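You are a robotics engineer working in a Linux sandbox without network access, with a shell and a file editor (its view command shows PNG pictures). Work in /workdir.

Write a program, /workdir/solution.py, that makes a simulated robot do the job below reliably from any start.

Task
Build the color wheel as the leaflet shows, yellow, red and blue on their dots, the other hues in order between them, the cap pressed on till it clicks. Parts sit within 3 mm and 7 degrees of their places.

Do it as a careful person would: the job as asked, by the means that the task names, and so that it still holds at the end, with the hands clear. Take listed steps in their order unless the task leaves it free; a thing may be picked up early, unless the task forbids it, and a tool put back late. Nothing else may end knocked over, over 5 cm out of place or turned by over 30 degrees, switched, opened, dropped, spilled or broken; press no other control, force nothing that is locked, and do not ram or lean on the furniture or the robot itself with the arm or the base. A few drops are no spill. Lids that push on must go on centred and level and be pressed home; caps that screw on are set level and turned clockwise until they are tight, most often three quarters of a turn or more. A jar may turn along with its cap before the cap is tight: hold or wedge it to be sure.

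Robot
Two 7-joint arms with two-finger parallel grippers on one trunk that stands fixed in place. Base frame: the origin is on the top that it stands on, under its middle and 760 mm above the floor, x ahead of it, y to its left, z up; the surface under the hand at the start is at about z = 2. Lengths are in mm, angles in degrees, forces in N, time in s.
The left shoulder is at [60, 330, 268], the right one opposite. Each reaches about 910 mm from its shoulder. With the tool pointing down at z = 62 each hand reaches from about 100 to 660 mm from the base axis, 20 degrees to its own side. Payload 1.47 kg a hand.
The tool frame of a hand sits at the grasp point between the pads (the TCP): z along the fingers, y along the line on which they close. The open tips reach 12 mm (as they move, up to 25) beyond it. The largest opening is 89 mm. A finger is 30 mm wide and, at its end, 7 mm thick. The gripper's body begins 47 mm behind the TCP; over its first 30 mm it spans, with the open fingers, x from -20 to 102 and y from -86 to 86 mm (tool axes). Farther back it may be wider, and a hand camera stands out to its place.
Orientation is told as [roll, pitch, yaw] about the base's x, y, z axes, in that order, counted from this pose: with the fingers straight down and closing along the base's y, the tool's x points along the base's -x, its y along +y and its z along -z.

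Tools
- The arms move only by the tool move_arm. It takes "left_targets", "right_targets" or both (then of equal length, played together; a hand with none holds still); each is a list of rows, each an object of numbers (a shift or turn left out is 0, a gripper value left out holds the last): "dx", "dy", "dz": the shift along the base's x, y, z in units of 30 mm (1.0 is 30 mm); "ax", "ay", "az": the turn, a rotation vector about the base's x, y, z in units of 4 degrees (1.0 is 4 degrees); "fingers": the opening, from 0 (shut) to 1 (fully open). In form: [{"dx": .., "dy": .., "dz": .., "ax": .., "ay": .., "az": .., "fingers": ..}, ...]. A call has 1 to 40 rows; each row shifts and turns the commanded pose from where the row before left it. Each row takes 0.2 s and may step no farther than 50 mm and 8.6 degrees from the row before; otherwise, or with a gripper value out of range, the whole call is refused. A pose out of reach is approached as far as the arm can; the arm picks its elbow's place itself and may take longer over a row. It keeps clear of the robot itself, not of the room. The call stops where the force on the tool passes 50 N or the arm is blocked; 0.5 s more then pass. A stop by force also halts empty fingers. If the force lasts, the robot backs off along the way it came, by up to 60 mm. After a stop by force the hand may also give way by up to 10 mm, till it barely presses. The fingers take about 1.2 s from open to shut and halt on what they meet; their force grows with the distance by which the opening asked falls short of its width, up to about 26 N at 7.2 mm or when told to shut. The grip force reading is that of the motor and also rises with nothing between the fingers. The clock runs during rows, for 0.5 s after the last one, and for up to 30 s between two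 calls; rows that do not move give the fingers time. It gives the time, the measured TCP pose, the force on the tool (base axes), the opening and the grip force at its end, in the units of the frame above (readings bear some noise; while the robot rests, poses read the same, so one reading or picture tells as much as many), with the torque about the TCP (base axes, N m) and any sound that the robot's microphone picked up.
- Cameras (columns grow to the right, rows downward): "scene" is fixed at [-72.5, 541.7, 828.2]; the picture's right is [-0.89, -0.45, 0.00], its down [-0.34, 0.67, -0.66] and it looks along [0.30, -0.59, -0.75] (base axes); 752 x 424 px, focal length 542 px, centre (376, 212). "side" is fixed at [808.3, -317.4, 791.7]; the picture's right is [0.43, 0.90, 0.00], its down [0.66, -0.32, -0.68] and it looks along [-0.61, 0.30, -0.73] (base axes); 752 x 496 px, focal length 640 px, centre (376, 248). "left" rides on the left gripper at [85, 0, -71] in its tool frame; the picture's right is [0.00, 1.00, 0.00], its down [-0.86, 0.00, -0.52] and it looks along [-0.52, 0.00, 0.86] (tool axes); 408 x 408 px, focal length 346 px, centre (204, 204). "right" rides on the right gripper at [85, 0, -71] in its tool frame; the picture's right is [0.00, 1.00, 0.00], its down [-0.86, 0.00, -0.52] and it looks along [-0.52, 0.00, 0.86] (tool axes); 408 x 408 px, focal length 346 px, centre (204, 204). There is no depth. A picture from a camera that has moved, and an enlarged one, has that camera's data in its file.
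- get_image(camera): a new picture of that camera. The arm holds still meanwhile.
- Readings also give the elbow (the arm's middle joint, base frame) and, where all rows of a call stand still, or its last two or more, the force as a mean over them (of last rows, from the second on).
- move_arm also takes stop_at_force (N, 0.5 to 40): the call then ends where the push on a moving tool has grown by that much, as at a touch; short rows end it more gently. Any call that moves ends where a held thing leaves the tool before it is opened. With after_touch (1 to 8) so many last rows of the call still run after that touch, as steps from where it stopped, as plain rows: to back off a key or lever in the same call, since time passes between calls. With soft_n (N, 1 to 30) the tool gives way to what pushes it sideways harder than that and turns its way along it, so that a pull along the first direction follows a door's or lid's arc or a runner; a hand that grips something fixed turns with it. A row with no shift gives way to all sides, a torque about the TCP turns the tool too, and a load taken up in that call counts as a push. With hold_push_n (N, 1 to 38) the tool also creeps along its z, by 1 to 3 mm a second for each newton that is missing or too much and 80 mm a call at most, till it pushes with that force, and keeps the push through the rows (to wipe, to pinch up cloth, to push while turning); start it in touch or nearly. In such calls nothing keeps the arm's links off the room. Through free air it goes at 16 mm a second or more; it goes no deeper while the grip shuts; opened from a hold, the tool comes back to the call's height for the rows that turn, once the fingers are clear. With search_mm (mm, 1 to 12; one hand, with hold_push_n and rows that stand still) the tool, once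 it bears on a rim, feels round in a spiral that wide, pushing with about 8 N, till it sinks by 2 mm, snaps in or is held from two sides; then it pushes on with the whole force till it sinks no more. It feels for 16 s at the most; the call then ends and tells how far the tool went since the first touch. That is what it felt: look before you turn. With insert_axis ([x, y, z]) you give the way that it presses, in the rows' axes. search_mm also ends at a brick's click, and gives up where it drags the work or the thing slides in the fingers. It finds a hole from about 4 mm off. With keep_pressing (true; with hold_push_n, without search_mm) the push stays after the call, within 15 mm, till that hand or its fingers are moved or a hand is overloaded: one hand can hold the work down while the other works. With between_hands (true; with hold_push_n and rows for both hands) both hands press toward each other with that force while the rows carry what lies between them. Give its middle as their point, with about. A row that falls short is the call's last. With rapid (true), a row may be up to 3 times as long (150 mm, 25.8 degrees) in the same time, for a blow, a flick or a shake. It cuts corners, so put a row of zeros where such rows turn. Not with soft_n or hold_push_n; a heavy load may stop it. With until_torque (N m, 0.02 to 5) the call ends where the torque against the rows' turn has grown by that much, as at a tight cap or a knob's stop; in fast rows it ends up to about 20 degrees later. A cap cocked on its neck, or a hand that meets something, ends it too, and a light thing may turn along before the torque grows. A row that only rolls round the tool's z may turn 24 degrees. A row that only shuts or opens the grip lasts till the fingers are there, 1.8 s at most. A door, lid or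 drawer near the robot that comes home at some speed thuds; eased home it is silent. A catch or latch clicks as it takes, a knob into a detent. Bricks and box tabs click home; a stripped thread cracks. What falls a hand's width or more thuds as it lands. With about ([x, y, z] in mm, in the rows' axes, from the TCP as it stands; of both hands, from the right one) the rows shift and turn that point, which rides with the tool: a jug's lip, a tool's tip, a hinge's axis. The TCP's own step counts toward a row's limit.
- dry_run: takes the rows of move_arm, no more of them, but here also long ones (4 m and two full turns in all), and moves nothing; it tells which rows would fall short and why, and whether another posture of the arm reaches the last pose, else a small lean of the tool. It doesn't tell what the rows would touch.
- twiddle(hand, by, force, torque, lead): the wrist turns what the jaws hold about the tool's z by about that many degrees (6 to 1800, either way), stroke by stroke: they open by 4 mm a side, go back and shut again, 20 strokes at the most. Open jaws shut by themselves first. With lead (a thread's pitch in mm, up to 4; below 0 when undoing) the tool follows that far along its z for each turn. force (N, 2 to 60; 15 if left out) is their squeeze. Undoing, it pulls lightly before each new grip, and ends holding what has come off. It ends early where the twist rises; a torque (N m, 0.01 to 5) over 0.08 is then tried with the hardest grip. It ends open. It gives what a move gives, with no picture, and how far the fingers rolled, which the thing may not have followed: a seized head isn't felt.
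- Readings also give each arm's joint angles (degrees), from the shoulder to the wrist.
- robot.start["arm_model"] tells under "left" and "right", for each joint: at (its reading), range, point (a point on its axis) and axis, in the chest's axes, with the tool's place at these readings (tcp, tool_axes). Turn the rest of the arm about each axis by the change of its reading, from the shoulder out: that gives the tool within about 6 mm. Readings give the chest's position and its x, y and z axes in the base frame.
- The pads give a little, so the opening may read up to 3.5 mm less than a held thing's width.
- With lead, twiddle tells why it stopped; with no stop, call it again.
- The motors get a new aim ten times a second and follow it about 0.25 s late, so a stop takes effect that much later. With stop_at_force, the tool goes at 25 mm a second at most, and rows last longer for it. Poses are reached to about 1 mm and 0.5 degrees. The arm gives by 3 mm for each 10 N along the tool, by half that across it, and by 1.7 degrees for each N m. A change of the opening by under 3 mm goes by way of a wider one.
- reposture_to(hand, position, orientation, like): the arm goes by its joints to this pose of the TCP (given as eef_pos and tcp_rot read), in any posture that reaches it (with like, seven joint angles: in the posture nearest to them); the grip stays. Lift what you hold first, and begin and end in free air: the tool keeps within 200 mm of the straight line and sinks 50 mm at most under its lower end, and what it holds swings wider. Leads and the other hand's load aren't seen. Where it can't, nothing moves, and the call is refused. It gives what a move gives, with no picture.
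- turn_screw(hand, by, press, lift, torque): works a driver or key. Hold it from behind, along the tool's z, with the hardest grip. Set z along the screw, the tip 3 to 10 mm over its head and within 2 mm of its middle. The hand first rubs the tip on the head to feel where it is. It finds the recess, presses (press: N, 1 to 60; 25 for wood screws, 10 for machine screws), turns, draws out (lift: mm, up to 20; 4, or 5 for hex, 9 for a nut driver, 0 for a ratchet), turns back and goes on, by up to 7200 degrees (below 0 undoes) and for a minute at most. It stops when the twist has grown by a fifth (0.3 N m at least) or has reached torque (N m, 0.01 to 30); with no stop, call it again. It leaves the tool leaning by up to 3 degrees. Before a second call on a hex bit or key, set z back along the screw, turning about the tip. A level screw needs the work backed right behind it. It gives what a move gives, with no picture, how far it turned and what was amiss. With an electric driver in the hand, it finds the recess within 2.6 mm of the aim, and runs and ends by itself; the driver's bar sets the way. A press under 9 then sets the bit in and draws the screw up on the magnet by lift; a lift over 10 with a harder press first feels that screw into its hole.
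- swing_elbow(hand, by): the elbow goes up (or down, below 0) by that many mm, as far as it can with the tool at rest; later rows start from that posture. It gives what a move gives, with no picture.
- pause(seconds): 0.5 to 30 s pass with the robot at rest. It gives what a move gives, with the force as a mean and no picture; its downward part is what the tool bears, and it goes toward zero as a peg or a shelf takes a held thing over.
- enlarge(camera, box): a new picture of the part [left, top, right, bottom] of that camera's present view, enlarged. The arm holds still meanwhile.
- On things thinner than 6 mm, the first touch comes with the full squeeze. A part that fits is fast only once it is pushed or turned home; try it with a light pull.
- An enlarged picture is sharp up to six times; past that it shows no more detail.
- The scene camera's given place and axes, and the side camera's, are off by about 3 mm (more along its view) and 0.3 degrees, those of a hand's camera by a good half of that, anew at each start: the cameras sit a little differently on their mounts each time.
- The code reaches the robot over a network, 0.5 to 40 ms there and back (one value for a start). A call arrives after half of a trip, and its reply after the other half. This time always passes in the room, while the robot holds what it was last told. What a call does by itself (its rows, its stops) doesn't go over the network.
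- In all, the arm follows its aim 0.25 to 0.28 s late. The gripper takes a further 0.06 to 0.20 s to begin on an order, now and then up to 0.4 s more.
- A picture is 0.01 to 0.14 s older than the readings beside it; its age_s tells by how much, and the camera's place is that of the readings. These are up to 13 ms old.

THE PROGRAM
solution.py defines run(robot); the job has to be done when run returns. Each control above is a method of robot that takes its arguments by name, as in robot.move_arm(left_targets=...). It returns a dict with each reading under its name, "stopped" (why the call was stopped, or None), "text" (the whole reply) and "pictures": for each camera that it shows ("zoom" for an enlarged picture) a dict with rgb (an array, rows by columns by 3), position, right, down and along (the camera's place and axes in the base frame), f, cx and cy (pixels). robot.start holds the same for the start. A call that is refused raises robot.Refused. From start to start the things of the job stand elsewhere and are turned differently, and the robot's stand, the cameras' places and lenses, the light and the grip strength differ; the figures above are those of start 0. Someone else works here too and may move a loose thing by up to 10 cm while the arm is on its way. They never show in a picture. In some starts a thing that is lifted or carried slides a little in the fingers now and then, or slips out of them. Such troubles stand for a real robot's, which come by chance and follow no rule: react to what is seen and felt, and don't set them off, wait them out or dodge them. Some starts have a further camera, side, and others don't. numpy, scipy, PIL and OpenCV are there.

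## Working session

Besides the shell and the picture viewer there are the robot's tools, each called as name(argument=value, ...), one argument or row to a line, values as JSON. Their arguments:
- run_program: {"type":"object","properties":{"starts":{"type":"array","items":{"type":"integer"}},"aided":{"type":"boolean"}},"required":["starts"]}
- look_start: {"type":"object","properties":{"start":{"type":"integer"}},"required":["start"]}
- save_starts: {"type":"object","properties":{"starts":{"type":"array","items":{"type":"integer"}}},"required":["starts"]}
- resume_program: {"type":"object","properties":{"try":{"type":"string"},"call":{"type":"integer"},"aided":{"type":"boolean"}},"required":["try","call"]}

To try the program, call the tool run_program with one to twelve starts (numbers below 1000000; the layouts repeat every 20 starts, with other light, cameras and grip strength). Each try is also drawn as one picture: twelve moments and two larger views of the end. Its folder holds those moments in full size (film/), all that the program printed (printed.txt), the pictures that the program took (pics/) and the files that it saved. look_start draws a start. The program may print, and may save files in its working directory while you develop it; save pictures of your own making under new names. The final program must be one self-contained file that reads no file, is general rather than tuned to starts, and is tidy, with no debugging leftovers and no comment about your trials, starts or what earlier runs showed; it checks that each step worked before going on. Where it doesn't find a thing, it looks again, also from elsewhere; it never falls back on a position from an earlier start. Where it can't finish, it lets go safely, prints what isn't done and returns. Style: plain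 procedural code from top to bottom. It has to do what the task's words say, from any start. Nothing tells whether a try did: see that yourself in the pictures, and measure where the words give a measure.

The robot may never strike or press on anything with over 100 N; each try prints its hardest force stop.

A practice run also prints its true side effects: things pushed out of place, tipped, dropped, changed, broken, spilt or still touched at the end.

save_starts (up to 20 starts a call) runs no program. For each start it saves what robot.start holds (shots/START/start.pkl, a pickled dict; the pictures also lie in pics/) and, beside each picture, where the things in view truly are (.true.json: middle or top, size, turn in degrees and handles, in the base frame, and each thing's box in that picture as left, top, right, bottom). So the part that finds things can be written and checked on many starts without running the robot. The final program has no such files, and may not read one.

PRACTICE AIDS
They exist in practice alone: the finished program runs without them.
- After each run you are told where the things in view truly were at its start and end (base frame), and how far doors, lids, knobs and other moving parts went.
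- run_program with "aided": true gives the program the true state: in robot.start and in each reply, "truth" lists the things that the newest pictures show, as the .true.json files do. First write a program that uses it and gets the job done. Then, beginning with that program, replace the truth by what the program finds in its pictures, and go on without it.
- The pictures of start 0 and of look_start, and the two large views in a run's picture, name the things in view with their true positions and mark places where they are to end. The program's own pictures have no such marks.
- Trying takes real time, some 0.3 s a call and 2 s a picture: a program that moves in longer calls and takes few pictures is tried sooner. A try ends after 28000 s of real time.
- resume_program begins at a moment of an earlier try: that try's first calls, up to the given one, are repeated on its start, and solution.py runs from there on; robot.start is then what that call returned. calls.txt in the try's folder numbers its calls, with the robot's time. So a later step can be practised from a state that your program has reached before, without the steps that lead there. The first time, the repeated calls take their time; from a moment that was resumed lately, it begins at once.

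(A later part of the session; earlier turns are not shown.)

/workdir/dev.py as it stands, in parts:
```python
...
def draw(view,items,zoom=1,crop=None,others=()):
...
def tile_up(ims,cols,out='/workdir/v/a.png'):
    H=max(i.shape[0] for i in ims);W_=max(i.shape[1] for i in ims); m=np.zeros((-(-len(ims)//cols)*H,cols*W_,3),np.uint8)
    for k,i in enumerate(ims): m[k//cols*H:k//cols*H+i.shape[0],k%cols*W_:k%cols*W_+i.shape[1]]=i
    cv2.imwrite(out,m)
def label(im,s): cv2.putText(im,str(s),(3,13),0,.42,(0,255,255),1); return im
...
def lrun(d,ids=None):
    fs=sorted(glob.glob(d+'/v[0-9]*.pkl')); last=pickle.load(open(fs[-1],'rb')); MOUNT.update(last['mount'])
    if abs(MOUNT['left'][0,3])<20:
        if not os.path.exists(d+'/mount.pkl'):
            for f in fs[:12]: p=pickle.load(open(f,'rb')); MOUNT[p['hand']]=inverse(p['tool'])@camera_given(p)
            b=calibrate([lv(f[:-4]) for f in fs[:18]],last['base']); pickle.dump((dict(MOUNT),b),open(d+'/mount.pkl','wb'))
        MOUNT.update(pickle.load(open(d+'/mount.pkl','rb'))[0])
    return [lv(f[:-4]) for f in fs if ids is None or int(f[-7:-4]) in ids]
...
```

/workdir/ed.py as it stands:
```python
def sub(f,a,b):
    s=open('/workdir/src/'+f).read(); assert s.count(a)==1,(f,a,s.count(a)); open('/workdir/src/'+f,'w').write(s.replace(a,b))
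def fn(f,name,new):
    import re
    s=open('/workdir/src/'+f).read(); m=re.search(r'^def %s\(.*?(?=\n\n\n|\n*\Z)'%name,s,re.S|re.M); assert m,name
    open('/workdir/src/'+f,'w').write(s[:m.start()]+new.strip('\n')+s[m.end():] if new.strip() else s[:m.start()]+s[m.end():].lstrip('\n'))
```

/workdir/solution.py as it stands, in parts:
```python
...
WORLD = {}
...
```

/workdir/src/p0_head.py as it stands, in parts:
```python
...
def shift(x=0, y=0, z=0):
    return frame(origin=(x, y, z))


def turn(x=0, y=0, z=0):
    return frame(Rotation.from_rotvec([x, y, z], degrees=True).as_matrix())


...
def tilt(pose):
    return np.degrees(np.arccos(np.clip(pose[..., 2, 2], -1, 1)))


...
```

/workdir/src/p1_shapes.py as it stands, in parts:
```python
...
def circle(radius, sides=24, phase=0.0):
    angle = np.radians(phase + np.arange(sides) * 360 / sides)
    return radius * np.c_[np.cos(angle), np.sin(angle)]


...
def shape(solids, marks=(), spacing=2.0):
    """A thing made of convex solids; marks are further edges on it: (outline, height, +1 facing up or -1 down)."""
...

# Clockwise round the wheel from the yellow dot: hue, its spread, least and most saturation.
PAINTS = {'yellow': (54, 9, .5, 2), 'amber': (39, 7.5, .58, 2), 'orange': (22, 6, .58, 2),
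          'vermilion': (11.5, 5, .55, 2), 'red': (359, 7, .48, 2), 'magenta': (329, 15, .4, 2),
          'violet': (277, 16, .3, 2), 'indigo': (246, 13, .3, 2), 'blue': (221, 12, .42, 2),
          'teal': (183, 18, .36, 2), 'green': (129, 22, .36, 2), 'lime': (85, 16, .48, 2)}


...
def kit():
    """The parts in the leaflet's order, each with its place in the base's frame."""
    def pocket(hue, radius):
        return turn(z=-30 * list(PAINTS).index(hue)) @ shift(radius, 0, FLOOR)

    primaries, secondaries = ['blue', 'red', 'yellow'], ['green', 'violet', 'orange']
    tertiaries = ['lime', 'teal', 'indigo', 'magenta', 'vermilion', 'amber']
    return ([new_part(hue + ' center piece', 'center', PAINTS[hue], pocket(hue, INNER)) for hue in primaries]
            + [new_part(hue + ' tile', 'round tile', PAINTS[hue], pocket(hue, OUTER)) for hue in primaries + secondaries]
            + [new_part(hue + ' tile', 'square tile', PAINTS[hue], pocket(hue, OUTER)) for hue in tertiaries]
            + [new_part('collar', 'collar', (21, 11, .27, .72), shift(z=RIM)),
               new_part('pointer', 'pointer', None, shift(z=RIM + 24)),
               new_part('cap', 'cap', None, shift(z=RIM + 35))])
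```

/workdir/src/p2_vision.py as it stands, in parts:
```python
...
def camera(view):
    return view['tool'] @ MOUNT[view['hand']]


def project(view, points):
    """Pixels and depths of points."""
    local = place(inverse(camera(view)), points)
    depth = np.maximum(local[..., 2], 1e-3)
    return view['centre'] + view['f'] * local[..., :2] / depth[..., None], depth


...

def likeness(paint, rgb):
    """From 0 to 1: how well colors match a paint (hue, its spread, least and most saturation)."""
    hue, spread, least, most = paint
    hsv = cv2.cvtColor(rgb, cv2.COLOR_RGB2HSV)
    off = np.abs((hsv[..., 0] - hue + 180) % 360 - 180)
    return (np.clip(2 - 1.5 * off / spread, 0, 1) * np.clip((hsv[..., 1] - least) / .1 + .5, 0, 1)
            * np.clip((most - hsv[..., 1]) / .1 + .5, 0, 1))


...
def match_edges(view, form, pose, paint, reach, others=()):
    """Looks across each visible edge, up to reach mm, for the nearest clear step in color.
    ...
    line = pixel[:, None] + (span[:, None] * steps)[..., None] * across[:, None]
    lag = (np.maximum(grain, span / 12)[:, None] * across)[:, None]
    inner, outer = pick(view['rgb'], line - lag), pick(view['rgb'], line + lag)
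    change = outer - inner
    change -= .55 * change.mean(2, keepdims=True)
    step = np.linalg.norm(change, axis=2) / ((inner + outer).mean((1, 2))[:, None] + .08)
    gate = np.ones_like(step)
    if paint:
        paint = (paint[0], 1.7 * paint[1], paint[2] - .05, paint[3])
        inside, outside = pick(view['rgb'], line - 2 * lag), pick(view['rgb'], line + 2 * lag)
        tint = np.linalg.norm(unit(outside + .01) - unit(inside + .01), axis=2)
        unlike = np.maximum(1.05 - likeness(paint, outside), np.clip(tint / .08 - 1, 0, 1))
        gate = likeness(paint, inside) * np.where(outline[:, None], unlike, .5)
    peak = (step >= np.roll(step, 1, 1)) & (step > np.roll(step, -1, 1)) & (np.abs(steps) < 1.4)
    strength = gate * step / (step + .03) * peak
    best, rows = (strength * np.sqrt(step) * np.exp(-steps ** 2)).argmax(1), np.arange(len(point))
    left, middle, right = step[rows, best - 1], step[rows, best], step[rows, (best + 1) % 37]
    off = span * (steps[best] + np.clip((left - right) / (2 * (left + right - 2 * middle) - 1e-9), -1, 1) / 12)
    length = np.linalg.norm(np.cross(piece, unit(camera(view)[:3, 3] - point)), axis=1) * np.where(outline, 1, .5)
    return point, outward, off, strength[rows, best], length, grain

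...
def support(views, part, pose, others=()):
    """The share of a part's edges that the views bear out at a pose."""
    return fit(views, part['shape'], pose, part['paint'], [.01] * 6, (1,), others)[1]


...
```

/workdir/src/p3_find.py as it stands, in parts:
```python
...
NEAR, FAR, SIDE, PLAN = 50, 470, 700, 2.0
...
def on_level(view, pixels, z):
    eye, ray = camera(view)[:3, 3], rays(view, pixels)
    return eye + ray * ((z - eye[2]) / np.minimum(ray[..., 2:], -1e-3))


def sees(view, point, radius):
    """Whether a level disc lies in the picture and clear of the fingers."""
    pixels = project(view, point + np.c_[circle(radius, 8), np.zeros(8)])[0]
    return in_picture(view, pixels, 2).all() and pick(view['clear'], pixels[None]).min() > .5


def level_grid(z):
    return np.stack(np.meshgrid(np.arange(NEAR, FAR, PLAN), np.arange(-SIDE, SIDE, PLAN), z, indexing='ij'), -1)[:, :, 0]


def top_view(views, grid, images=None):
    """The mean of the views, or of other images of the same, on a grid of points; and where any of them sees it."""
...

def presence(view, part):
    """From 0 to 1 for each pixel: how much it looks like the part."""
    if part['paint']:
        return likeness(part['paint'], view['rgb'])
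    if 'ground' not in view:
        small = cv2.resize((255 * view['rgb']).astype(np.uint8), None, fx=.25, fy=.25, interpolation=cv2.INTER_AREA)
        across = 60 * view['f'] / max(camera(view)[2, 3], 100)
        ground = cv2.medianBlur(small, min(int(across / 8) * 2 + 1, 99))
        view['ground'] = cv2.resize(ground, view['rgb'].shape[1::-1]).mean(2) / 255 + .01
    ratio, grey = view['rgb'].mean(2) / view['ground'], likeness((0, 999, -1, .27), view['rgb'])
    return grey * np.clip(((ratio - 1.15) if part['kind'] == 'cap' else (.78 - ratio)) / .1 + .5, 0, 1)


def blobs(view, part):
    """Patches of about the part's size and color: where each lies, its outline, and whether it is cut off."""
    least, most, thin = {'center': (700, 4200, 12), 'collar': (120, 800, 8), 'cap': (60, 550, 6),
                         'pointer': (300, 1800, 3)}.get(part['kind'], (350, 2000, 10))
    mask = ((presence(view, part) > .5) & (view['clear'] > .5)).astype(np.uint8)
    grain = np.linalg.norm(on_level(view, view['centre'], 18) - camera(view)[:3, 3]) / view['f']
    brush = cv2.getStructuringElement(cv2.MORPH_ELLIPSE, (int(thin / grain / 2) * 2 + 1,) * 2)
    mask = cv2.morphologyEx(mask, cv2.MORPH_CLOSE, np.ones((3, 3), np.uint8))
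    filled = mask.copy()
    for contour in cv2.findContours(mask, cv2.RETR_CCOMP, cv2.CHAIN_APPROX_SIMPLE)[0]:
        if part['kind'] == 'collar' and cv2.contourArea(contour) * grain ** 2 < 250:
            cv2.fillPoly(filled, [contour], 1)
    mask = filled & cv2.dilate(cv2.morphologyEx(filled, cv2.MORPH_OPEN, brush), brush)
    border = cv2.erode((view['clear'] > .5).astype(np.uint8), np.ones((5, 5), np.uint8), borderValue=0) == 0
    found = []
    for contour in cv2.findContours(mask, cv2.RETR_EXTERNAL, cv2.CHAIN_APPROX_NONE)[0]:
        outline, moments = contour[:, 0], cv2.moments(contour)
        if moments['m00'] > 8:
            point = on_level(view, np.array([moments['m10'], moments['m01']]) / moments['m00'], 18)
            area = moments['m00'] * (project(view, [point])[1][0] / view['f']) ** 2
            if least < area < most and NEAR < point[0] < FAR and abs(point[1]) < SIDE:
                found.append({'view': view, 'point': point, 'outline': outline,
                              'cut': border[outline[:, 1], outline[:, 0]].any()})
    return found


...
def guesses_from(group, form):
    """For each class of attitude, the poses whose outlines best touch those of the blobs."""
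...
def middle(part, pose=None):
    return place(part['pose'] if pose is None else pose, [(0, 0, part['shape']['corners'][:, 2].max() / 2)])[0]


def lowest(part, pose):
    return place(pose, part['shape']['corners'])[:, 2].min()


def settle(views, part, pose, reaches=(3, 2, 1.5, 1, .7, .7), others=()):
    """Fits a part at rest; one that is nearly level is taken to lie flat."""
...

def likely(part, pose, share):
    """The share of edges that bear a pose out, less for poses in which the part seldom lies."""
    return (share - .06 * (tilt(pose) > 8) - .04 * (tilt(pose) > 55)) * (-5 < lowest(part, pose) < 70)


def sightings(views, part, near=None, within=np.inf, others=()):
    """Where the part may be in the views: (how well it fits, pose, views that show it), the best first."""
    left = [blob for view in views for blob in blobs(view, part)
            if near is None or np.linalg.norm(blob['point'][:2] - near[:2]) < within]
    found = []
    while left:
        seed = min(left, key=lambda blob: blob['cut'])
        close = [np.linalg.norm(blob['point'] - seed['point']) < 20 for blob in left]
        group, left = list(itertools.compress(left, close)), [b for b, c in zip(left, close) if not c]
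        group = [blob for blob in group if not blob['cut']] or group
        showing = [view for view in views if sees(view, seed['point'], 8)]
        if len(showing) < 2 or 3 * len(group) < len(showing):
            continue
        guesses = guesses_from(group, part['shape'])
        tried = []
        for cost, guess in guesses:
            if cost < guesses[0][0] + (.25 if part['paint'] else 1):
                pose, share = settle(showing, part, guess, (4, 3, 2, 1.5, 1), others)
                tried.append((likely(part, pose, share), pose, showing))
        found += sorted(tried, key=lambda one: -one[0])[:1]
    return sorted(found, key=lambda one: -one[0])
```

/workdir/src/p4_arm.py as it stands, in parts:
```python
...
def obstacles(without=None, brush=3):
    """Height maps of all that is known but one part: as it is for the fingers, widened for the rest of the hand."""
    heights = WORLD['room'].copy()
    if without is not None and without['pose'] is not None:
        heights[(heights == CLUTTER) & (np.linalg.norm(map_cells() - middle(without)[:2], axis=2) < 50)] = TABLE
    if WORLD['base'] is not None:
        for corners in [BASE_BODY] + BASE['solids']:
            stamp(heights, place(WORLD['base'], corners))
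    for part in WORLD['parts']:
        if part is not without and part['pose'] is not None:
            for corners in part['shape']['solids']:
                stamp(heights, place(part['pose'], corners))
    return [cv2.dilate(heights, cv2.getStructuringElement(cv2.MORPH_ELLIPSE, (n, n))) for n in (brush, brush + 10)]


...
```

View /workdir/v/a.png

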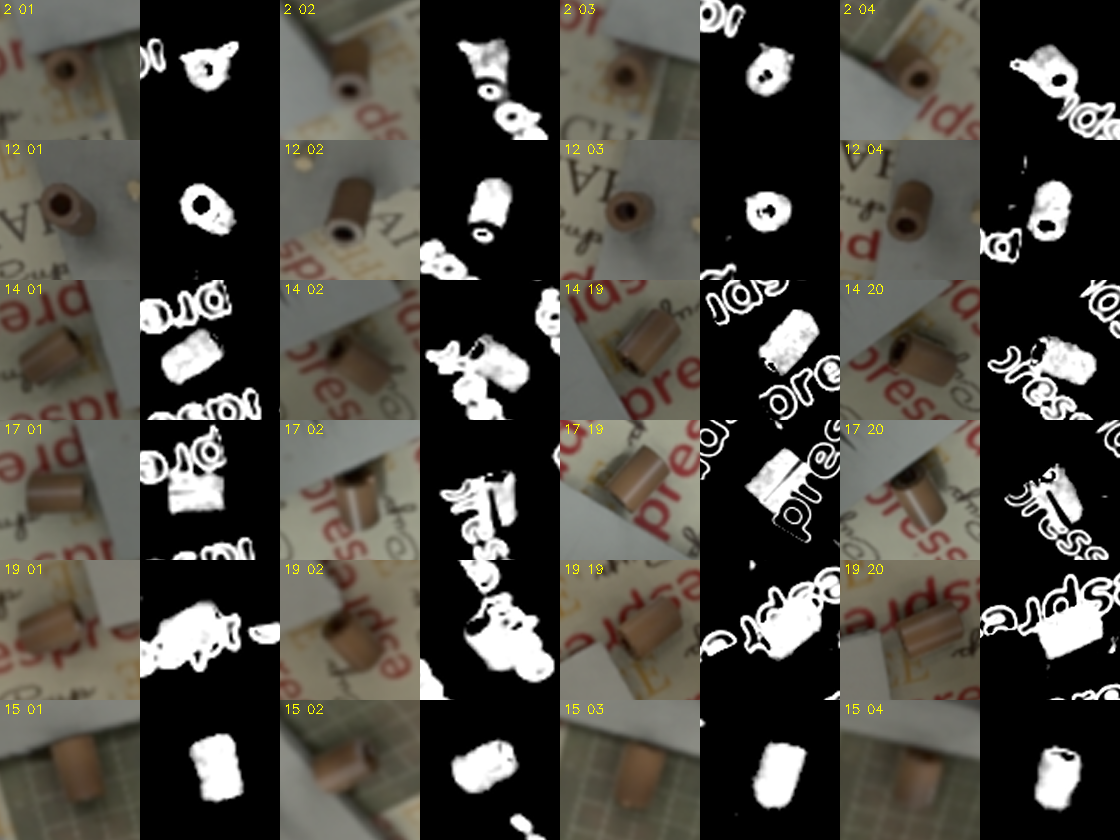

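```bash
cd /workdir && python - <<'E'
from ed import *
sub('p1_shapes.py','''# Clockwise round the wheel from the yellow dot: hue, its spread, least and most saturation.
PAINTS = {'yellow': (54, 9, .5, 2), 'amber': (39, 7.5, .58, 2), 'orange': (22, 6, .58, 2),
          'vermilion': (11.5, 5, .55, 2), 'red': (359, 7, .48, 2), 'magenta': (329, 15, .4, 2),
          'violet': (277, 16, .3, 2), 'indigo': (246, 13, .3, 2), 'blue': (221, 12, .42, 2),
          'teal': (183, 18, .36, 2), 'green': (129, 22, .36, 2), 'lime': (85, 16, .48, 2)}
''','''# Hue, its spread, least and most saturation; for a gray, +1 if it is lighter than what is round it and -1 if darker.
Paint = collections.namedtuple('Paint', 'hue spread least most shade', defaults=(2, 0))
BROWN, BLACK, WHITE = Paint(25, 8, .27, .75), Paint(0, 999, -1, .3, -1), Paint(0, 999, -1, .3, 1)
# Clockwise round the wheel from the yellow dot.
PAINTS = {'yellow': Paint(54, 9, .5), 'amber': Paint(39, 7.5, .58), 'orange': Paint(22, 6, .58),
          'vermilion': Paint(11.5, 5, .55), 'red': Paint(359, 7, .48), 'magenta': Paint(329, 15, .4),
          'violet': Paint(277, 16, .3), 'indigo': Paint(246, 13, .3), 'blue': Paint(221, 12, .42),
          'teal': Paint(183, 18, .36), 'green': Paint(129, 22, .36), 'lime': Paint(85, 16, .48)}
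''')
sub('p1_shapes.py',"(21, 11, .27, .72)","BROWN")
sub('p1_shapes.py',"'pointer', None,","'pointer', BLACK,")
sub('p1_shapes.py',"'cap', None,","'cap', WHITE,")
fn('p2_vision.py','likeness','''
def likeness(paint, rgb):
    """From 0 to 1: how well colors match a paint's hue and saturation."""
    hsv = cv2.cvtColor(rgb, cv2.COLOR_RGB2HSV)
    off = np.abs((hsv[..., 0] - paint.hue + 180) % 360 - 180)
    return (np.clip(2 - 1.5 * off / paint.spread, 0, 1) * np.clip((hsv[..., 1] - paint.least) / .1 + .5, 0, 1)
            * np.clip((paint.most - hsv[..., 1]) / .1 + .5, 0, 1))
''')
sub('p2_vision.py',"paint = (paint[0], 1.7 * paint[1], paint[2] - .05, paint[3])","paint = paint._replace(spread=1.7 * paint.spread, least=paint.least - .05, most=paint.most + .05)")
sub('p2_vision.py',"""        unlike = np.maximum(1.05 - likeness(paint, outside), np.clip(tint / .08 - 1, 0, 1))
""","""        lighter = np.log((inside.mean(2) + .01) / (outside.mean(2) + .01))
        unlike = np.clip(np.max([1.05 - likeness(paint, outside), tint / .08 - 1, paint.shade * lighter / .1], 0), 0, 1)
""")
fn('p3_find.py','presence','''
def presence(view, paint):
    """From 0 to 1 for each pixel: how much it looks like the paint."""
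    like = likeness(paint, view['rgb']) * view['clear']
    if not paint.shade:
        return like
    small = cv2.resize((255 * view['rgb']).astype(np.uint8), None, fx=.25, fy=.25, interpolation=cv2.INTER_AREA)
    across = 60 * view['f'] / max(camera(view)[2, 3], 100)
    ground = cv2.resize(cv2.medianBlur(small, min(int(across / 8) * 2 + 1, 99)), view['rgb'].shape[1::-1])
    ratio = view['rgb'].mean(2) / (ground.mean(2, dtype=np.float32) / 255 + .01)
    return like * np.clip((ratio - 1.15 if paint.shade > 0 else .78 - ratio) / .1 + .5, 0, 1)
''')
fn('p3_find.py','blobs','''
def blobs(view, part):
    """Patches of about the part's size and color: where each lies, its outline, and whether it is cut off."""
    least, most, thin = {'center': (700, 4200, 12), 'pointer': (300, 1800, 3)}.get(part['kind'], (350, 2000, 10))
    mask = (presence(view, part['paint']) > .5).astype(np.uint8)
    grain = np.linalg.norm(on_level(view, view['centre'], 18) - camera(view)[:3, 3]) / view['f']
    brush = cv2.getStructuringElement(cv2.MORPH_ELLIPSE, (int(thin / grain / 2) * 2 + 1,) * 2)
    mask = cv2.morphologyEx(mask, cv2.MORPH_CLOSE, np.ones((3, 3), np.uint8))
    mask &= cv2.dilate(cv2.morphologyEx(mask, cv2.MORPH_OPEN, brush), brush)
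    border = cv2.erode((view['clear'] > .5).astype(np.uint8), np.ones((5, 5), np.uint8), borderValue=0) == 0
    found = []
    for contour in cv2.findContours(mask, cv2.RETR_EXTERNAL, cv2.CHAIN_APPROX_NONE)[0]:
        outline, moments = contour[:, 0], cv2.moments(contour)
        if moments['m00'] > 8:
            point = on_level(view, np.array([moments['m10'], moments['m01']]) / moments['m00'], 18)
            area = moments['m00'] * (project(view, [point])[1][0] / view['f']) ** 2
            if least < area < most and NEAR < point[0] < FAR and abs(point[1]) < SIDE:
                found.append({'view': view, 'point': point, 'outline': outline,
                              'cut': border[outline[:, 1], outline[:, 0]].any()})
    return found
''')
fn('p3_find.py','sightings','''
def by_outline(views, part, wanted):
    """Places where blobs show what may be a large part, each with the poses that it may have there."""
    left = [blob for view in views for blob in blobs(view, part) if wanted(blob['point'])]
    while left:
        seed = min(left, key=lambda blob: blob['cut'])
        close = [np.linalg.norm(blob['point'] - seed['point']) < 20 for blob in left]
        group, left = list(itertools.compress(left, close)), [b for b, c in zip(left, close) if not c]
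        group = [blob for blob in group if not blob['cut']] or group
        if 3 * len(group) >= sum(sees(view, seed['point'], 8) for view in views):
            guesses = guesses_from(group, part['shape'])
            yield seed['point'], [pose for cost, pose in guesses if cost < guesses[0][0] + (1 if part['paint'].shade else .25)]


def by_spot(views, part, wanted):
    """Places where the views agree on a spot of a small round part's color, each with the poses that it may have there."""
    images = [np.dstack([presence(view, part['paint'])] * 2) for view in views]
    grids = np.array([level_grid(z) for z in (10, 17, 24, 33)])
    means = [top_view(views, grid, images)[0][..., 0] ** 2 for grid in grids]
    scores = np.array([cv2.GaussianBlur(mean, (0, 0), 4 / PLAN) - cv2.GaussianBlur(mean, (0, 0), 14 / PLAN) for mean in means])
    scores *= wanted(grids)
    attitudes = [np.eye(4), turn(y=180)] + [turn(z=yaw) @ turn(y=lean) for lean, step in ((40, 60), (90, 30)) for yaw in range(0, 360, step)]
    least = max(.1, .45 * scores.max())
    for _ in range(10):
        if scores.max() > least:
            point = grids.reshape(-1, 3)[scores.argmax()]
            scores[np.linalg.norm(grids[..., :2] - point[:2], axis=-1) < 16] = 0
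            yield point, [shift(*point - middle(part, attitude)) @ attitude for attitude in attitudes]


def sightings(views, part, near=np.zeros(3), within=np.inf, others=()):
    """Where the part may be in the views: (how well it fits, pose), the best first."""
    search, found = by_spot if part['kind'] in ('collar', 'cap') else by_outline, []
    for point, guesses in search(views, part, lambda points: np.linalg.norm(points[..., :2] - near[:2], axis=-1) < within):
        showing = [view for view in views if sees(view, point, 8)]
        if len(showing) > 1:
            tried = [settle(showing, part, guess, (4, 3, 2, 1.5, 1), others) for guess in guesses]
            found.append(max(((likely(part, pose, share), pose) for pose, share in tried), key=lambda one: one[0]))
    return sorted(found, key=lambda one: -one[0])
''')
E
cat > t22.py <<'E'
from dev import *
def _p(T): return '%s y%.0f t%.0f'%(middle(part,T).round(),np.degrees(np.arctan2(T[1,2],T[0,2])),tilt(T))
for s in map(int,sys.argv[1:]):
    V=lrun('runs/012_start%d'%s); WORLD.update(base=V[-1]['p']['base'],parts=kit())
    for part in WORLD['parts'][-3:]:
        for W in (V[:12],V[18:20]):
            t=time.time(); f=sightings(W,part); print(s,part['name'],len(W),len(f),'%.0fs'%(time.time()-t),' | '.join('%.2f %s'%(a,_p(b)) for a,b in f[:3]))
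E
(OMP_NUM_THREADS=1 python t22.py 2 7 12 14 > v/o1 & OMP_NUM_THREADS=1 python t22.py 15 17 19 > v/o2; wait; cat v/o1 v/o2 | cut -c1-170)
```

```text
2 collar 12 2 5s 0.50 [ 194. -395.   12.] y-155 t0 | 0.28 [ 142. -482.   12.] y71 t0
2 collar 2 1 1s 0.64 [ 194. -395.   12.] y-34 t0
2 pointer 12 21 17s 0.74 [ 267. -349.   22.] y60 t0 | 0.30 [431. 249.   2.] y151 t0 | 0.29 [345. 473.  60.] y10 t0
2 pointer 2 5 2s 0.79 [ 267. -348.   22.] y172 t0 | 0.21 [ 123. -370.   20.] y-110 t23 | 0.11 [ 125. -304.   36.] y131 t40
2 cap 12 8 20s 0.63 [ 350. -308.   18.] y-136 t0 | 0.30 [383. 123.  11.] y94 t88 | 0.28 [ 349. -378.   10.] y-90 t91
2 cap 2 4 5s 0.35 [ 349. -378.    8.] y-91 t83 | 0.32 [ 349. -274.    6.] y-167 t0 | 0.22 [ 349. -231.    9.] y90 t84
7 collar 12 1 4s 0.69 [ 272. -306.   23.] y134 t0
7 collar 2 1 1s 0.74 [ 272. -306.   22.] y100 t0
7 pointer 12 24 19s 0.79 [ 267. -348.   22.] y81 t0 | 0.30 [356. 553.  34.] y-177 t0 | 0.29 [ 102. -375.   28.] y161 t0
7 pointer 2 2 1s 0.85 [ 267. -348.   21.] y119 t0 | 0.18 [ 147. -369.   79.] y-32 t114
7 cap 12 9 21s 0.62 [ 307. -291.   18.] y49 t0 | 0.37 [349. 190.   8.] y-88 t100 | 0.33 [383. 123.  11.] y94 t89
7 cap 2 5 6s 0.69 [ 307. -291.   18.] y94 t0 | 0.30 [ 349. -378.    6.] y-0 t94 | 0.22 [ 349. -245.    6.] y12 t0
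12 collar 12 1 4s 0.71 [ 188. -293.   22.] y44 t0
12 collar 2 2 2s 0.78 [ 188. -293.   22.] y117 t0 | 0.54 [ 181. -290.   14.] y145 t0
12 pointer 12 20 13s 0.79 [ 267. -348.   22.] y30 t0 | 0.31 [ 361. -218.   23.] y-104 t0 | 0.29 [361. 554.  25.] y103 t116
12 pointer 2 6 2s 0.84 [ 267. -348.   22.] y92 t0 | 0.30 [ 344. -291.   82.] y-166 t88 | 0.18 [ 250. -410.   55.] y-118 t41
12 cap 12 6 12s 0.41 [349. 188.   9.] y-88 t88 | 0.39 [349. 397.   9.] y0 t100 | 0.31 [383. 123.   9.] y91 t97
12 cap 2 2 2s 0.24 [ 314. -238.   12.] y-180 t0 | 0.13 [ 299. -373.   30.] y-66 t0
14 collar 12 2 3s 0.31 [ 152. -456.   13.] y7 t40 | 0.27 [ 168. -448.   21.] y-118 t0
14 collar 2 2 2s 0.50 [ 153. -455.    7.] y17 t91 | 0.24 [ 165. -454.   23.] y45 t0
14 pointer 12 27 19s 0.79 [ 267. -448.   22.] y-180 t0 | 0.37 [365. 455.   3.] y102 t13 | 0.28 [367. 244.   2.] y78 t0
14 pointer 2 7 3s 0.82 [ 267. -448.   21.] y171 t0 | 0.24 [ 316. -502.   96.] y93 t92 | 0.17 [ 242. -295.   52.] y68 t41
14 cap 12 9 18s 0.60 [ 314. -408.   19.] y32 t0 | 0.43 [348. 297.  12.] y2 t66 | 0.39 [ 97. 370.  10.] y123 t43
14 cap 2 3 3s 0.71 [ 314. -407.   17.] y-114 t0 | 0.31 [ 349. -478.    7.] y-90 t95 | 0.13 [ 291. -476.   20.] y57 t39
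15 collar 12 1 4s 0.47 [ 242. -348.   16.] y-80 t41
15 collar 2 1 2s 0.66 [ 241. -350.   10.] y-89 t87
15 pointer 12 17 13s 0.76 [ 267. -298.   21.] y177 t0 | 0.27 [380. 604.  10.] y-20 t10 | 0.22 [331. 599.  33.] y130 t46
15 pointer 2 6 3s 0.80 [ 267. -298.   21.] y138 t0 | 0.33 [ 359. -261.   15.] y-108 t0 | 0.15 [ 172. -339.   57.] y149 t64
15 cap 12 8 21s 0.59 [ 347. -246.   18.] y120 t0 | 0.31 [382. 173.  12.] y-178 t106 | 0.28 [ 349. -326.    9.] y-98 t48
15 cap 2 7 7s 0.64 [ 347. -246.   18.] y37 t0 | 0.38 [ 114. -348.    9.] y-108 t94 | 0.30 [  99. -291.    9.] y79 t33
17 collar 12 2 3s 0.52 [ 160. -548.    8.] y163 t88 | 0.23 [ 163. -533.   31.] y-13 t7
17 collar 2 1 2s 0.56 [ 160. -548.    8.] y-15 t89
17 pointer 12 20 19s 0.77 [ 267. -548.   21.] y11 t0 | 0.30 [343. 355.  11.] y-168 t0 | 0.29 [363.  27.   7.] y-20 t10
17 pointer 2 5 2s 0.39 [ 268. -549.    6.] y157 t0 | 0.28 [ 358. -511.   37.] y-63 t5 | 0.21 [ 306. -498.   99.] y-25 t40
17 cap 12 7 17s 0.62 [ 304. -502.   17.] y-24 t0 | 0.34 [ 348. -578.    6.] y-3 t99 | 0.28 [ 348. -369.    8.] y-0 t95
17 cap 2 5 5s 0.64 [ 305. -502.   18.] y-98 t0 | 0.27 [ 350. -455.    6.] y81 t0 | 0.25 [ 158. -523.   13.] y69 t48
19 collar 12 2 3s 0.41 [ 159. -475.    8.] y-173 t87 | 0.25 [ 145. -480.    8.] y-157 t91
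19 collar 2 1 2s 0.54 [ 158. -476.    8.] y-172 t92
19 pointer 12 12 8s 0.81 [ 269. -444.   21.] y115 t0 | 0.28 [ 368. -373.   18.] y101 t0 | 0.22 [131. 254.  53.] y134 t38
19 pointer 2 1 1s 0.82 [ 269. -444.   21.] y110 t0
19 cap 12 7 15s 0.60 [ 310. -387.   18.] y-161 t0 | 0.39 [349. 296.   9.] y104 t49 | 0.39 [ 98. 370.  10.] y121 t47
19 cap 2 4 4s 0.64 [ 309. -387.   17.] y167 t0 | 0.32 [ 348. -474.   11.] y1 t56 | 0.18 [ 224. -263.    6.] y-179 t88
```

```bash
cd /workdir && python - <<'E'
from ed import *
fn('p3_find.py','presence','''
def disc(across):
    return cv2.getStructuringElement(cv2.MORPH_ELLIPSE, (int(across / 2) * 2 + 1,) * 2)


def pixel_size(view):
    return np.linalg.norm(on_level(view, view['centre'], 18) - camera(view)[:3, 3]) / view['f']


def presence(view, paint):
    """From 0 to 1 for each pixel: how much it looks like the paint."""
    like = likeness(paint, view['rgb']) * view['clear']
    if paint.shade:
        shade = paint.shade * np.log(view['rgb'].mean(2) + .02)
        spot, ground = (cv2.morphologyEx(shade, cv2.MORPH_OPEN, disc(mm / pixel_size(view))) for mm in (5 + 3 * paint.shade, 30))
        like *= np.clip((spot - ground - .15) / .2, 0, 1)
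    return like
''')
sub('p3_find.py','''    grain = np.linalg.norm(on_level(view, view['centre'], 18) - camera(view)[:3, 3]) / view['f']
    brush = cv2.getStructuringElement(cv2.MORPH_ELLIPSE, (int(thin / grain / 2) * 2 + 1,) * 2)
''','''    brush = disc(thin / pixel_size(view))
''')
sub('p4_arm.py',"cv2.getStructuringElement(cv2.MORPH_ELLIPSE, (n, n))","disc(n)")
E
sed -i 's/\[-3:\]/[-2:]/' t22.py
(OMP_NUM_THREADS=1 python t22.py 2 7 12 14 > v/o1 & OMP_NUM_THREADS=1 python t22.py 15 17 19 > v/o2; wait; cat v/o1 v/o2 | cut -c1-130)
cat > t23.py <<'E'
from dev import *
ims=[]
for s in (14,17,19,2,15):
    V=lrun('runs/012_start%d'%s,[19,20]); WORLD.update(base=V[-1]['p']['base'],parts=kit()); part=WORLD['parts'][-3]
    a,pose=sightings(V,part)[0]
    for v in V:
        c=middle(part,pose); im=draw(v,[],crop=(c,22,300)); m=match_edges(v,part['shape'],pose,part['paint'],1)
        cc,d=project(v,[c]); h=max(8,int(22*v['f']/d[0])); o=cc[0].round()-h; z=300/(2*h)
        for P,out,off,st in zip(*m[:4]):
            u=(project(v,[P])[0][0]-o+.5)*z; w=(project(v,[P+out*off])[0][0]-o+.5)*z
            cv2.circle(im,tuple(u.astype(int)),2,(0,int(255*min(1,1.5*st)),255-int(255*min(1,1.5*st))),-1)
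            if st>.3: cv2.line(im,tuple(u.astype(int)),tuple(w.astype(int)),(255,255,255))
        ims.append(label(im,'%d %.2f'%(s,a)))
tile_up(ims,5)
E
python t23.py
```

```text
2 pointer 12 31 22s 0.74 [ 267. -349.   22.] y60 t0 | 0.29 [349. 552.  38.] y47 t0 | 0.28 [186. 600.  43.] y-48 t0
2 pointer 2 5 2s 0.79 [ 267. -348.   22.] y165 t0 | 0.20 [ 124. -369.   21.] y171 t28 | 0.16 [ 217. -411.   68.] y139 t115
2 cap 12 6 13s 0.63 [ 350. -308.   18.] y-136 t0 | 0.45 [ 293. -584.   12.] y75 t95 | 0.28 [ 379. -160.   23.] y-179 t107
2 cap 2 1 2s 0.34 [ 350. -271.   13.] y0 t93
7 pointer 12 17 10s 0.79 [ 267. -348.   22.] y38 t0 | 0.29 [425. 511.  71.] y-81 t73 | 0.25 [435. 488.  63.] y40 t116
7 pointer 2 3 2s 0.85 [ 267. -348.   21.] y112 t0 | 0.21 [ 116. -367.    5.] y-149 t0 | 0.18 [ 183. -300.   67.] y-162 t41
7 cap 12 6 14s 0.62 [ 307. -291.   18.] y49 t0 | 0.37 [349. 190.   8.] y-88 t100 | 0.27 [ 378. -158.   21.] y117 t35
7 cap 2 3 5s 0.69 [ 307. -291.   18.] y94 t0 | 0.25 [ 348. -234.    7.] y54 t0 | 0.24 [ 294. -225.   13.] y0 t42
12 pointer 12 25 18s 0.79 [ 267. -348.   22.] y26 t0 | 0.34 [377. 554.  13.] y-84 t0 | 0.21 [292. 409.  17.] y-172 t0
12 pointer 2 6 2s 0.84 [ 267. -348.   22.] y91 t0 | 0.18 [ 130. -297.   50.] y166 t39 | 0.11 [ 266. -259.   77.] y151 t89
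12 cap 12 3 8s 0.41 [349. 188.   9.] y-88 t88 | 0.37 [ 302. -170.   10.] y18 t83 | 0.30 [ 381. -203.   15.] y-178 t108
12 cap 2 5 5s 0.40 [ 341. -293.   26.] y-71 t0 | 0.27 [ 349. -345.    9.] y91 t88 | 0.26 [ 350. -361.    7.] y-37 t0
14 pointer 12 29 14s 0.79 [ 267. -448.   22.] y-180 t0 | 0.34 [ 367. -232.    8.] y150 t11 | 0.34 [ 436. -237.   54.] y-6 t64
14 pointer 2 4 2s 0.82 [ 267. -448.   21.] y171 t0 | 0.09 [ 156. -367.   86.] y-177 t65 | 0.04 [ 233. -378.   80.] y120 t39
14 cap 12 8 15s 0.60 [ 314. -408.   19.] y32 t0 | 0.51 [ 296. -688.    9.] y155 t81 | 0.43 [348. 297.  12.] y2 t66
14 cap 2 3 3s 0.71 [ 314. -407.   17.] y-90 t0 | 0.26 [ 111. -348.    9.] y-91 t0 | 0.14 [ 266. -478.   15.] y-144 t0
15 pointer 12 25 21s 0.76 [ 267. -298.   21.] y179 t0 | 0.36 [345. 602.  10.] y95 t52 | 0.23 [ 367. -463.    2.] y89 t0
15 pointer 2 7 3s 0.80 [ 267. -298.   21.] y138 t0 | 0.33 [ 360. -260.   16.] y-56 t8 | 0.26 [ 314. -347.   13.] y178 t0
15 cap 12 7 17s 0.59 [ 347. -246.   18.] y120 t0 | 0.43 [  96. -289.    7.] y-132 t79 | 0.37 [349. 446.   8.] y102 t44
15 cap 2 4 4s 0.64 [ 347. -246.   18.] y37 t0 | 0.37 [  96. -289.    7.] y41 t106 | 0.23 [ 249. -317.   30.] y-80 t0
17 pointer 12 13 6s 0.77 [ 267. -548.   21.] y9 t0 | 0.25 [421.  49.  64.] y11 t64 | 0.22 [390. 344.  66.] y10 t24
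17 pointer 2 3 1s 0.48 [ 269. -548.   15.] y9 t8 | 0.24 [ 215. -618.  112.] y-84 t47 | 0.16 [ 252. -637.   63.] y-104 t64
17 cap 12 3 6s 0.62 [ 304. -502.   17.] y-24 t0 | 0.40 [  97. -290.    9.] y118 t42 | 0.24 [ 381. -154.   15.] y-33 t0
17 cap 2 4 4s 0.64 [ 305. -502.   18.] y-98 t0 | 0.31 [ 350. -450.    7.] y-31 t0 | 0.30 [ 185. -440.   14.] y91 t29
19 pointer 12 23 17s 0.81 [ 269. -444.   21.] y107 t0 | 0.26 [ 331. -651.   62.] y-86 t41 | 0.21 [ 96. 244.  31.] y31 t0
19 pointer 2 1 1s 0.82 [ 269. -444.   21.] y88 t0
19 cap 12 7 16s 0.60 [ 310. -387.   18.] y-161 t0 | 0.34 [114. 317.   9.] y51 t46 | 0.33 [348. 294.  13.] y-178 t105
19 cap 2 3 3s 0.64 [ 309. -387.   17.] y167 t0 | 0.28 [ 350. -337.   10.] y-1 t52 | 0.25 [ 187. -334.    9.] y84 t37
```

View /workdir/v/a.png

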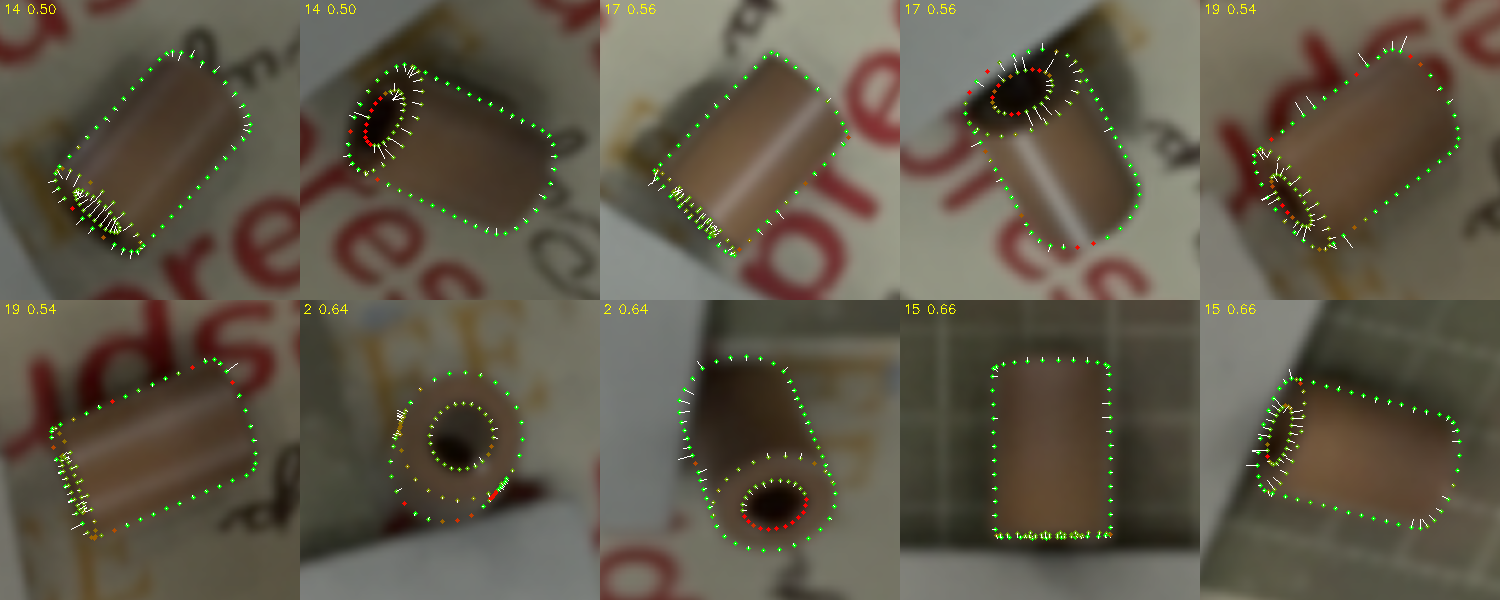

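```bash
cd /workdir && cat > t24.py <<'E'
from dev import *
V=lrun('runs/012_start12',[1,2,3,4,5,6,19,20]); part=kit()[-1]; c=np.array([342,-293,18.]); ims=[]
pose,sh=settle(V[-2:],part,shift(342,-293,10)); print(pose[:3,3],sh)
for v in V:
    if not sees(v,c,8): continue
    a=draw(dict(v,rgb=v['rgb']**(1/.7)),[(part['shape'],pose)],crop=(c,45,220)); w=dict(v,rgb=np.dstack([presence(v,part['paint'])]*3)); b=draw(w,[],crop=(c,45,220))
    ims.append(np.vstack([label(a,v['name'][-2:]+' %.2f'%support([v],part,pose)),b]))
tile_up(ims,6)
E
python t24.py
```

```text
[ 339.18 -290.61   10.29] 0.42099835791216195
```

View /workdir/v/a.png

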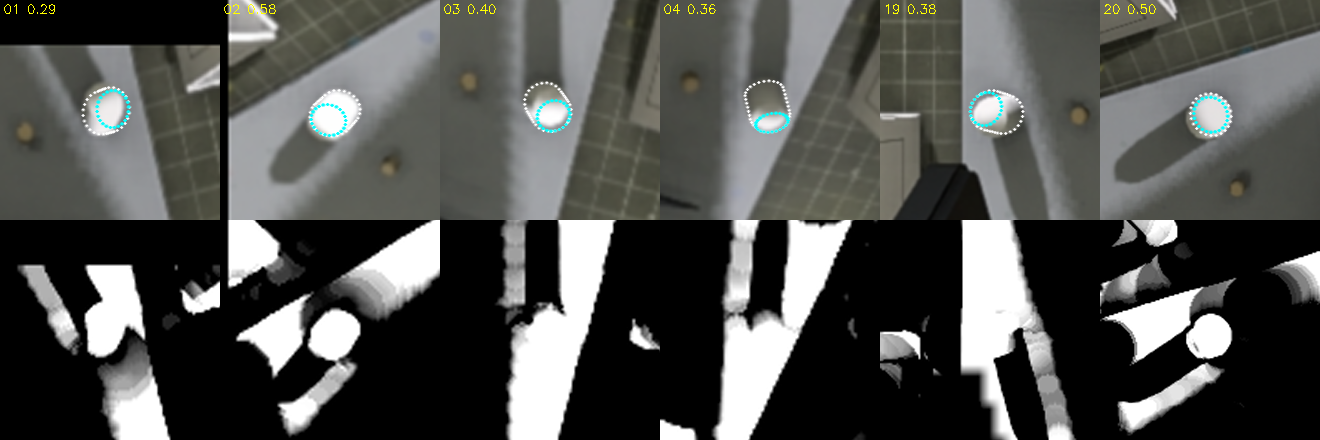

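```bash
cd /workdir && python - <<'E'
from ed import *
fn('p3_find.py','presence','''
def presence(view, paint):
    """From 0 to 1 for each pixel: how much it looks like the paint."""
    like = likeness(paint, view['rgb']) * view['clear']
    if not paint.shade:
        return like
    brush = disc(36 / pixel_size(view))
    if paint.shade > 0:
        light = np.log(view['rgb'].min(2) + .02)
        ring = brush - cv2.erode(brush, disc(3), borderValue=0)
        contrast = cv2.morphologyEx(light, cv2.MORPH_OPEN, disc(7 / pixel_size(view))) - cv2.dilate(light, ring)
        return like * np.clip(contrast / .25, 0, 1)
    light = np.log(view['rgb'].max(2) + .02)
    return like * np.clip((cv2.morphologyEx(light, cv2.MORPH_CLOSE, brush) - light) / .2 - .75, 0, 1)
''')
sub('p2_vision.py',"unlike = np.clip(np.max([1.05 - likeness(paint, outside), tint / .08 - 1, paint.shade * lighter / .1], 0), 0, 1)",
"unlike = np.max([1.05 - likeness(paint, outside), tint / .08 - 1, paint.shade * lighter / .1], 0)")
sub('p2_vision.py',"np.where(outline[:, None], unlike, .5)","np.where(outline[:, None], np.clip(unlike, .25 * (paint.shade > 0), 1), .5)")
sub('p3_find.py',"least = max(.1, .45 * scores.max())","least = max(.03, .25 * scores.max())")
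sub('p3_find.py',"for _ in range(10):\n        if scores","for _ in range(6):\n        if scores")
fn('p3_find.py','likely','''
def likely(part, pose, share):
    """The share of edges that bear a pose out, less for poses in which the part seldom lies."""
    return (share - .06 * (tilt(pose) > 8) - .04 * (tilt(pose) > 55)) * (-5 < lowest(part, pose) < 75)
''')
E
(OMP_NUM_THREADS=1 python t22.py 2 7 12 14 > v/o1 & OMP_NUM_THREADS=1 python t22.py 15 17 19 > v/o2; wait; cat v/o1 v/o2 | grep -v "pointer 2" | cut -c1-100)
```

```text
2 pointer 12 25 17s 0.74 [ 267. -349.   22.] y45 t0 | 0.31 [401. 509.   8.] y-12 t0 | 0.28 [351. 552
2 cap 12 1 3s 0.63 [ 350. -308.   18.] y-150 t0
2 cap 2 0 0s 
7 pointer 12 27 16s 0.79 [ 267. -348.   22.] y42 t0 | 0.29 [404. 510.  18.] y179 t0 | 0.26 [  99. -4
7 cap 12 1 3s 0.61 [ 307. -291.   18.] y44 t0
7 cap 2 1 1s 0.70 [ 307. -291.   18.] y97 t0
12 pointer 12 26 18s 0.79 [ 267. -348.   22.] y21 t0 | 0.30 [379. 554.  13.] y-66 t26 | 0.29 [ 371. 
12 cap 12 2 4s 0.56 [ 339. -291.   18.] y-123 t0 | 0.31 [ 195. -485.    6.] y-170 t48
12 cap 2 1 1s 0.43 [ 339. -291.   14.] y119 t173
14 pointer 12 30 16s 0.79 [ 267. -448.   22.] y-180 t0 | 0.34 [ 436. -237.   54.] y-6 t64 | 0.33 [ 3
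14 cap 12 1 3s 0.60 [ 314. -408.   19.] y17 t0
14 cap 2 1 1s 0.71 [ 314. -407.   17.] y-116 t0
15 pointer 12 26 18s 0.76 [ 267. -298.   21.] y176 t0 | 0.36 [345. 602.  10.] y95 t52 | 0.36 [ 315. 
15 cap 12 2 4s 0.60 [ 347. -246.   18.] y125 t0 | 0.39 [ 274. -661.   10.] y-5 t0
15 cap 2 1 1s 0.65 [ 347. -246.   18.] y25 t0
17 pointer 12 16 9s 0.76 [ 267. -548.   21.] y8 t0 | 0.30 [358. 374.  42.] y-180 t0 | 0.21 [422.  50
17 cap 12 1 2s 0.62 [ 305. -502.   17.] y-21 t0
17 cap 2 1 1s 0.64 [ 305. -502.   18.] y-77 t0
19 pointer 12 36 21s 0.81 [ 269. -444.   21.] y107 t0 | 0.23 [ 368. -360.   30.] y126 t0 | 0.23 [ 33
19 cap 12 1 3s 0.60 [ 310. -387.   18.] y-141 t0
19 cap 2 1 1s 0.65 [ 309. -387.   17.] y165 t0
```

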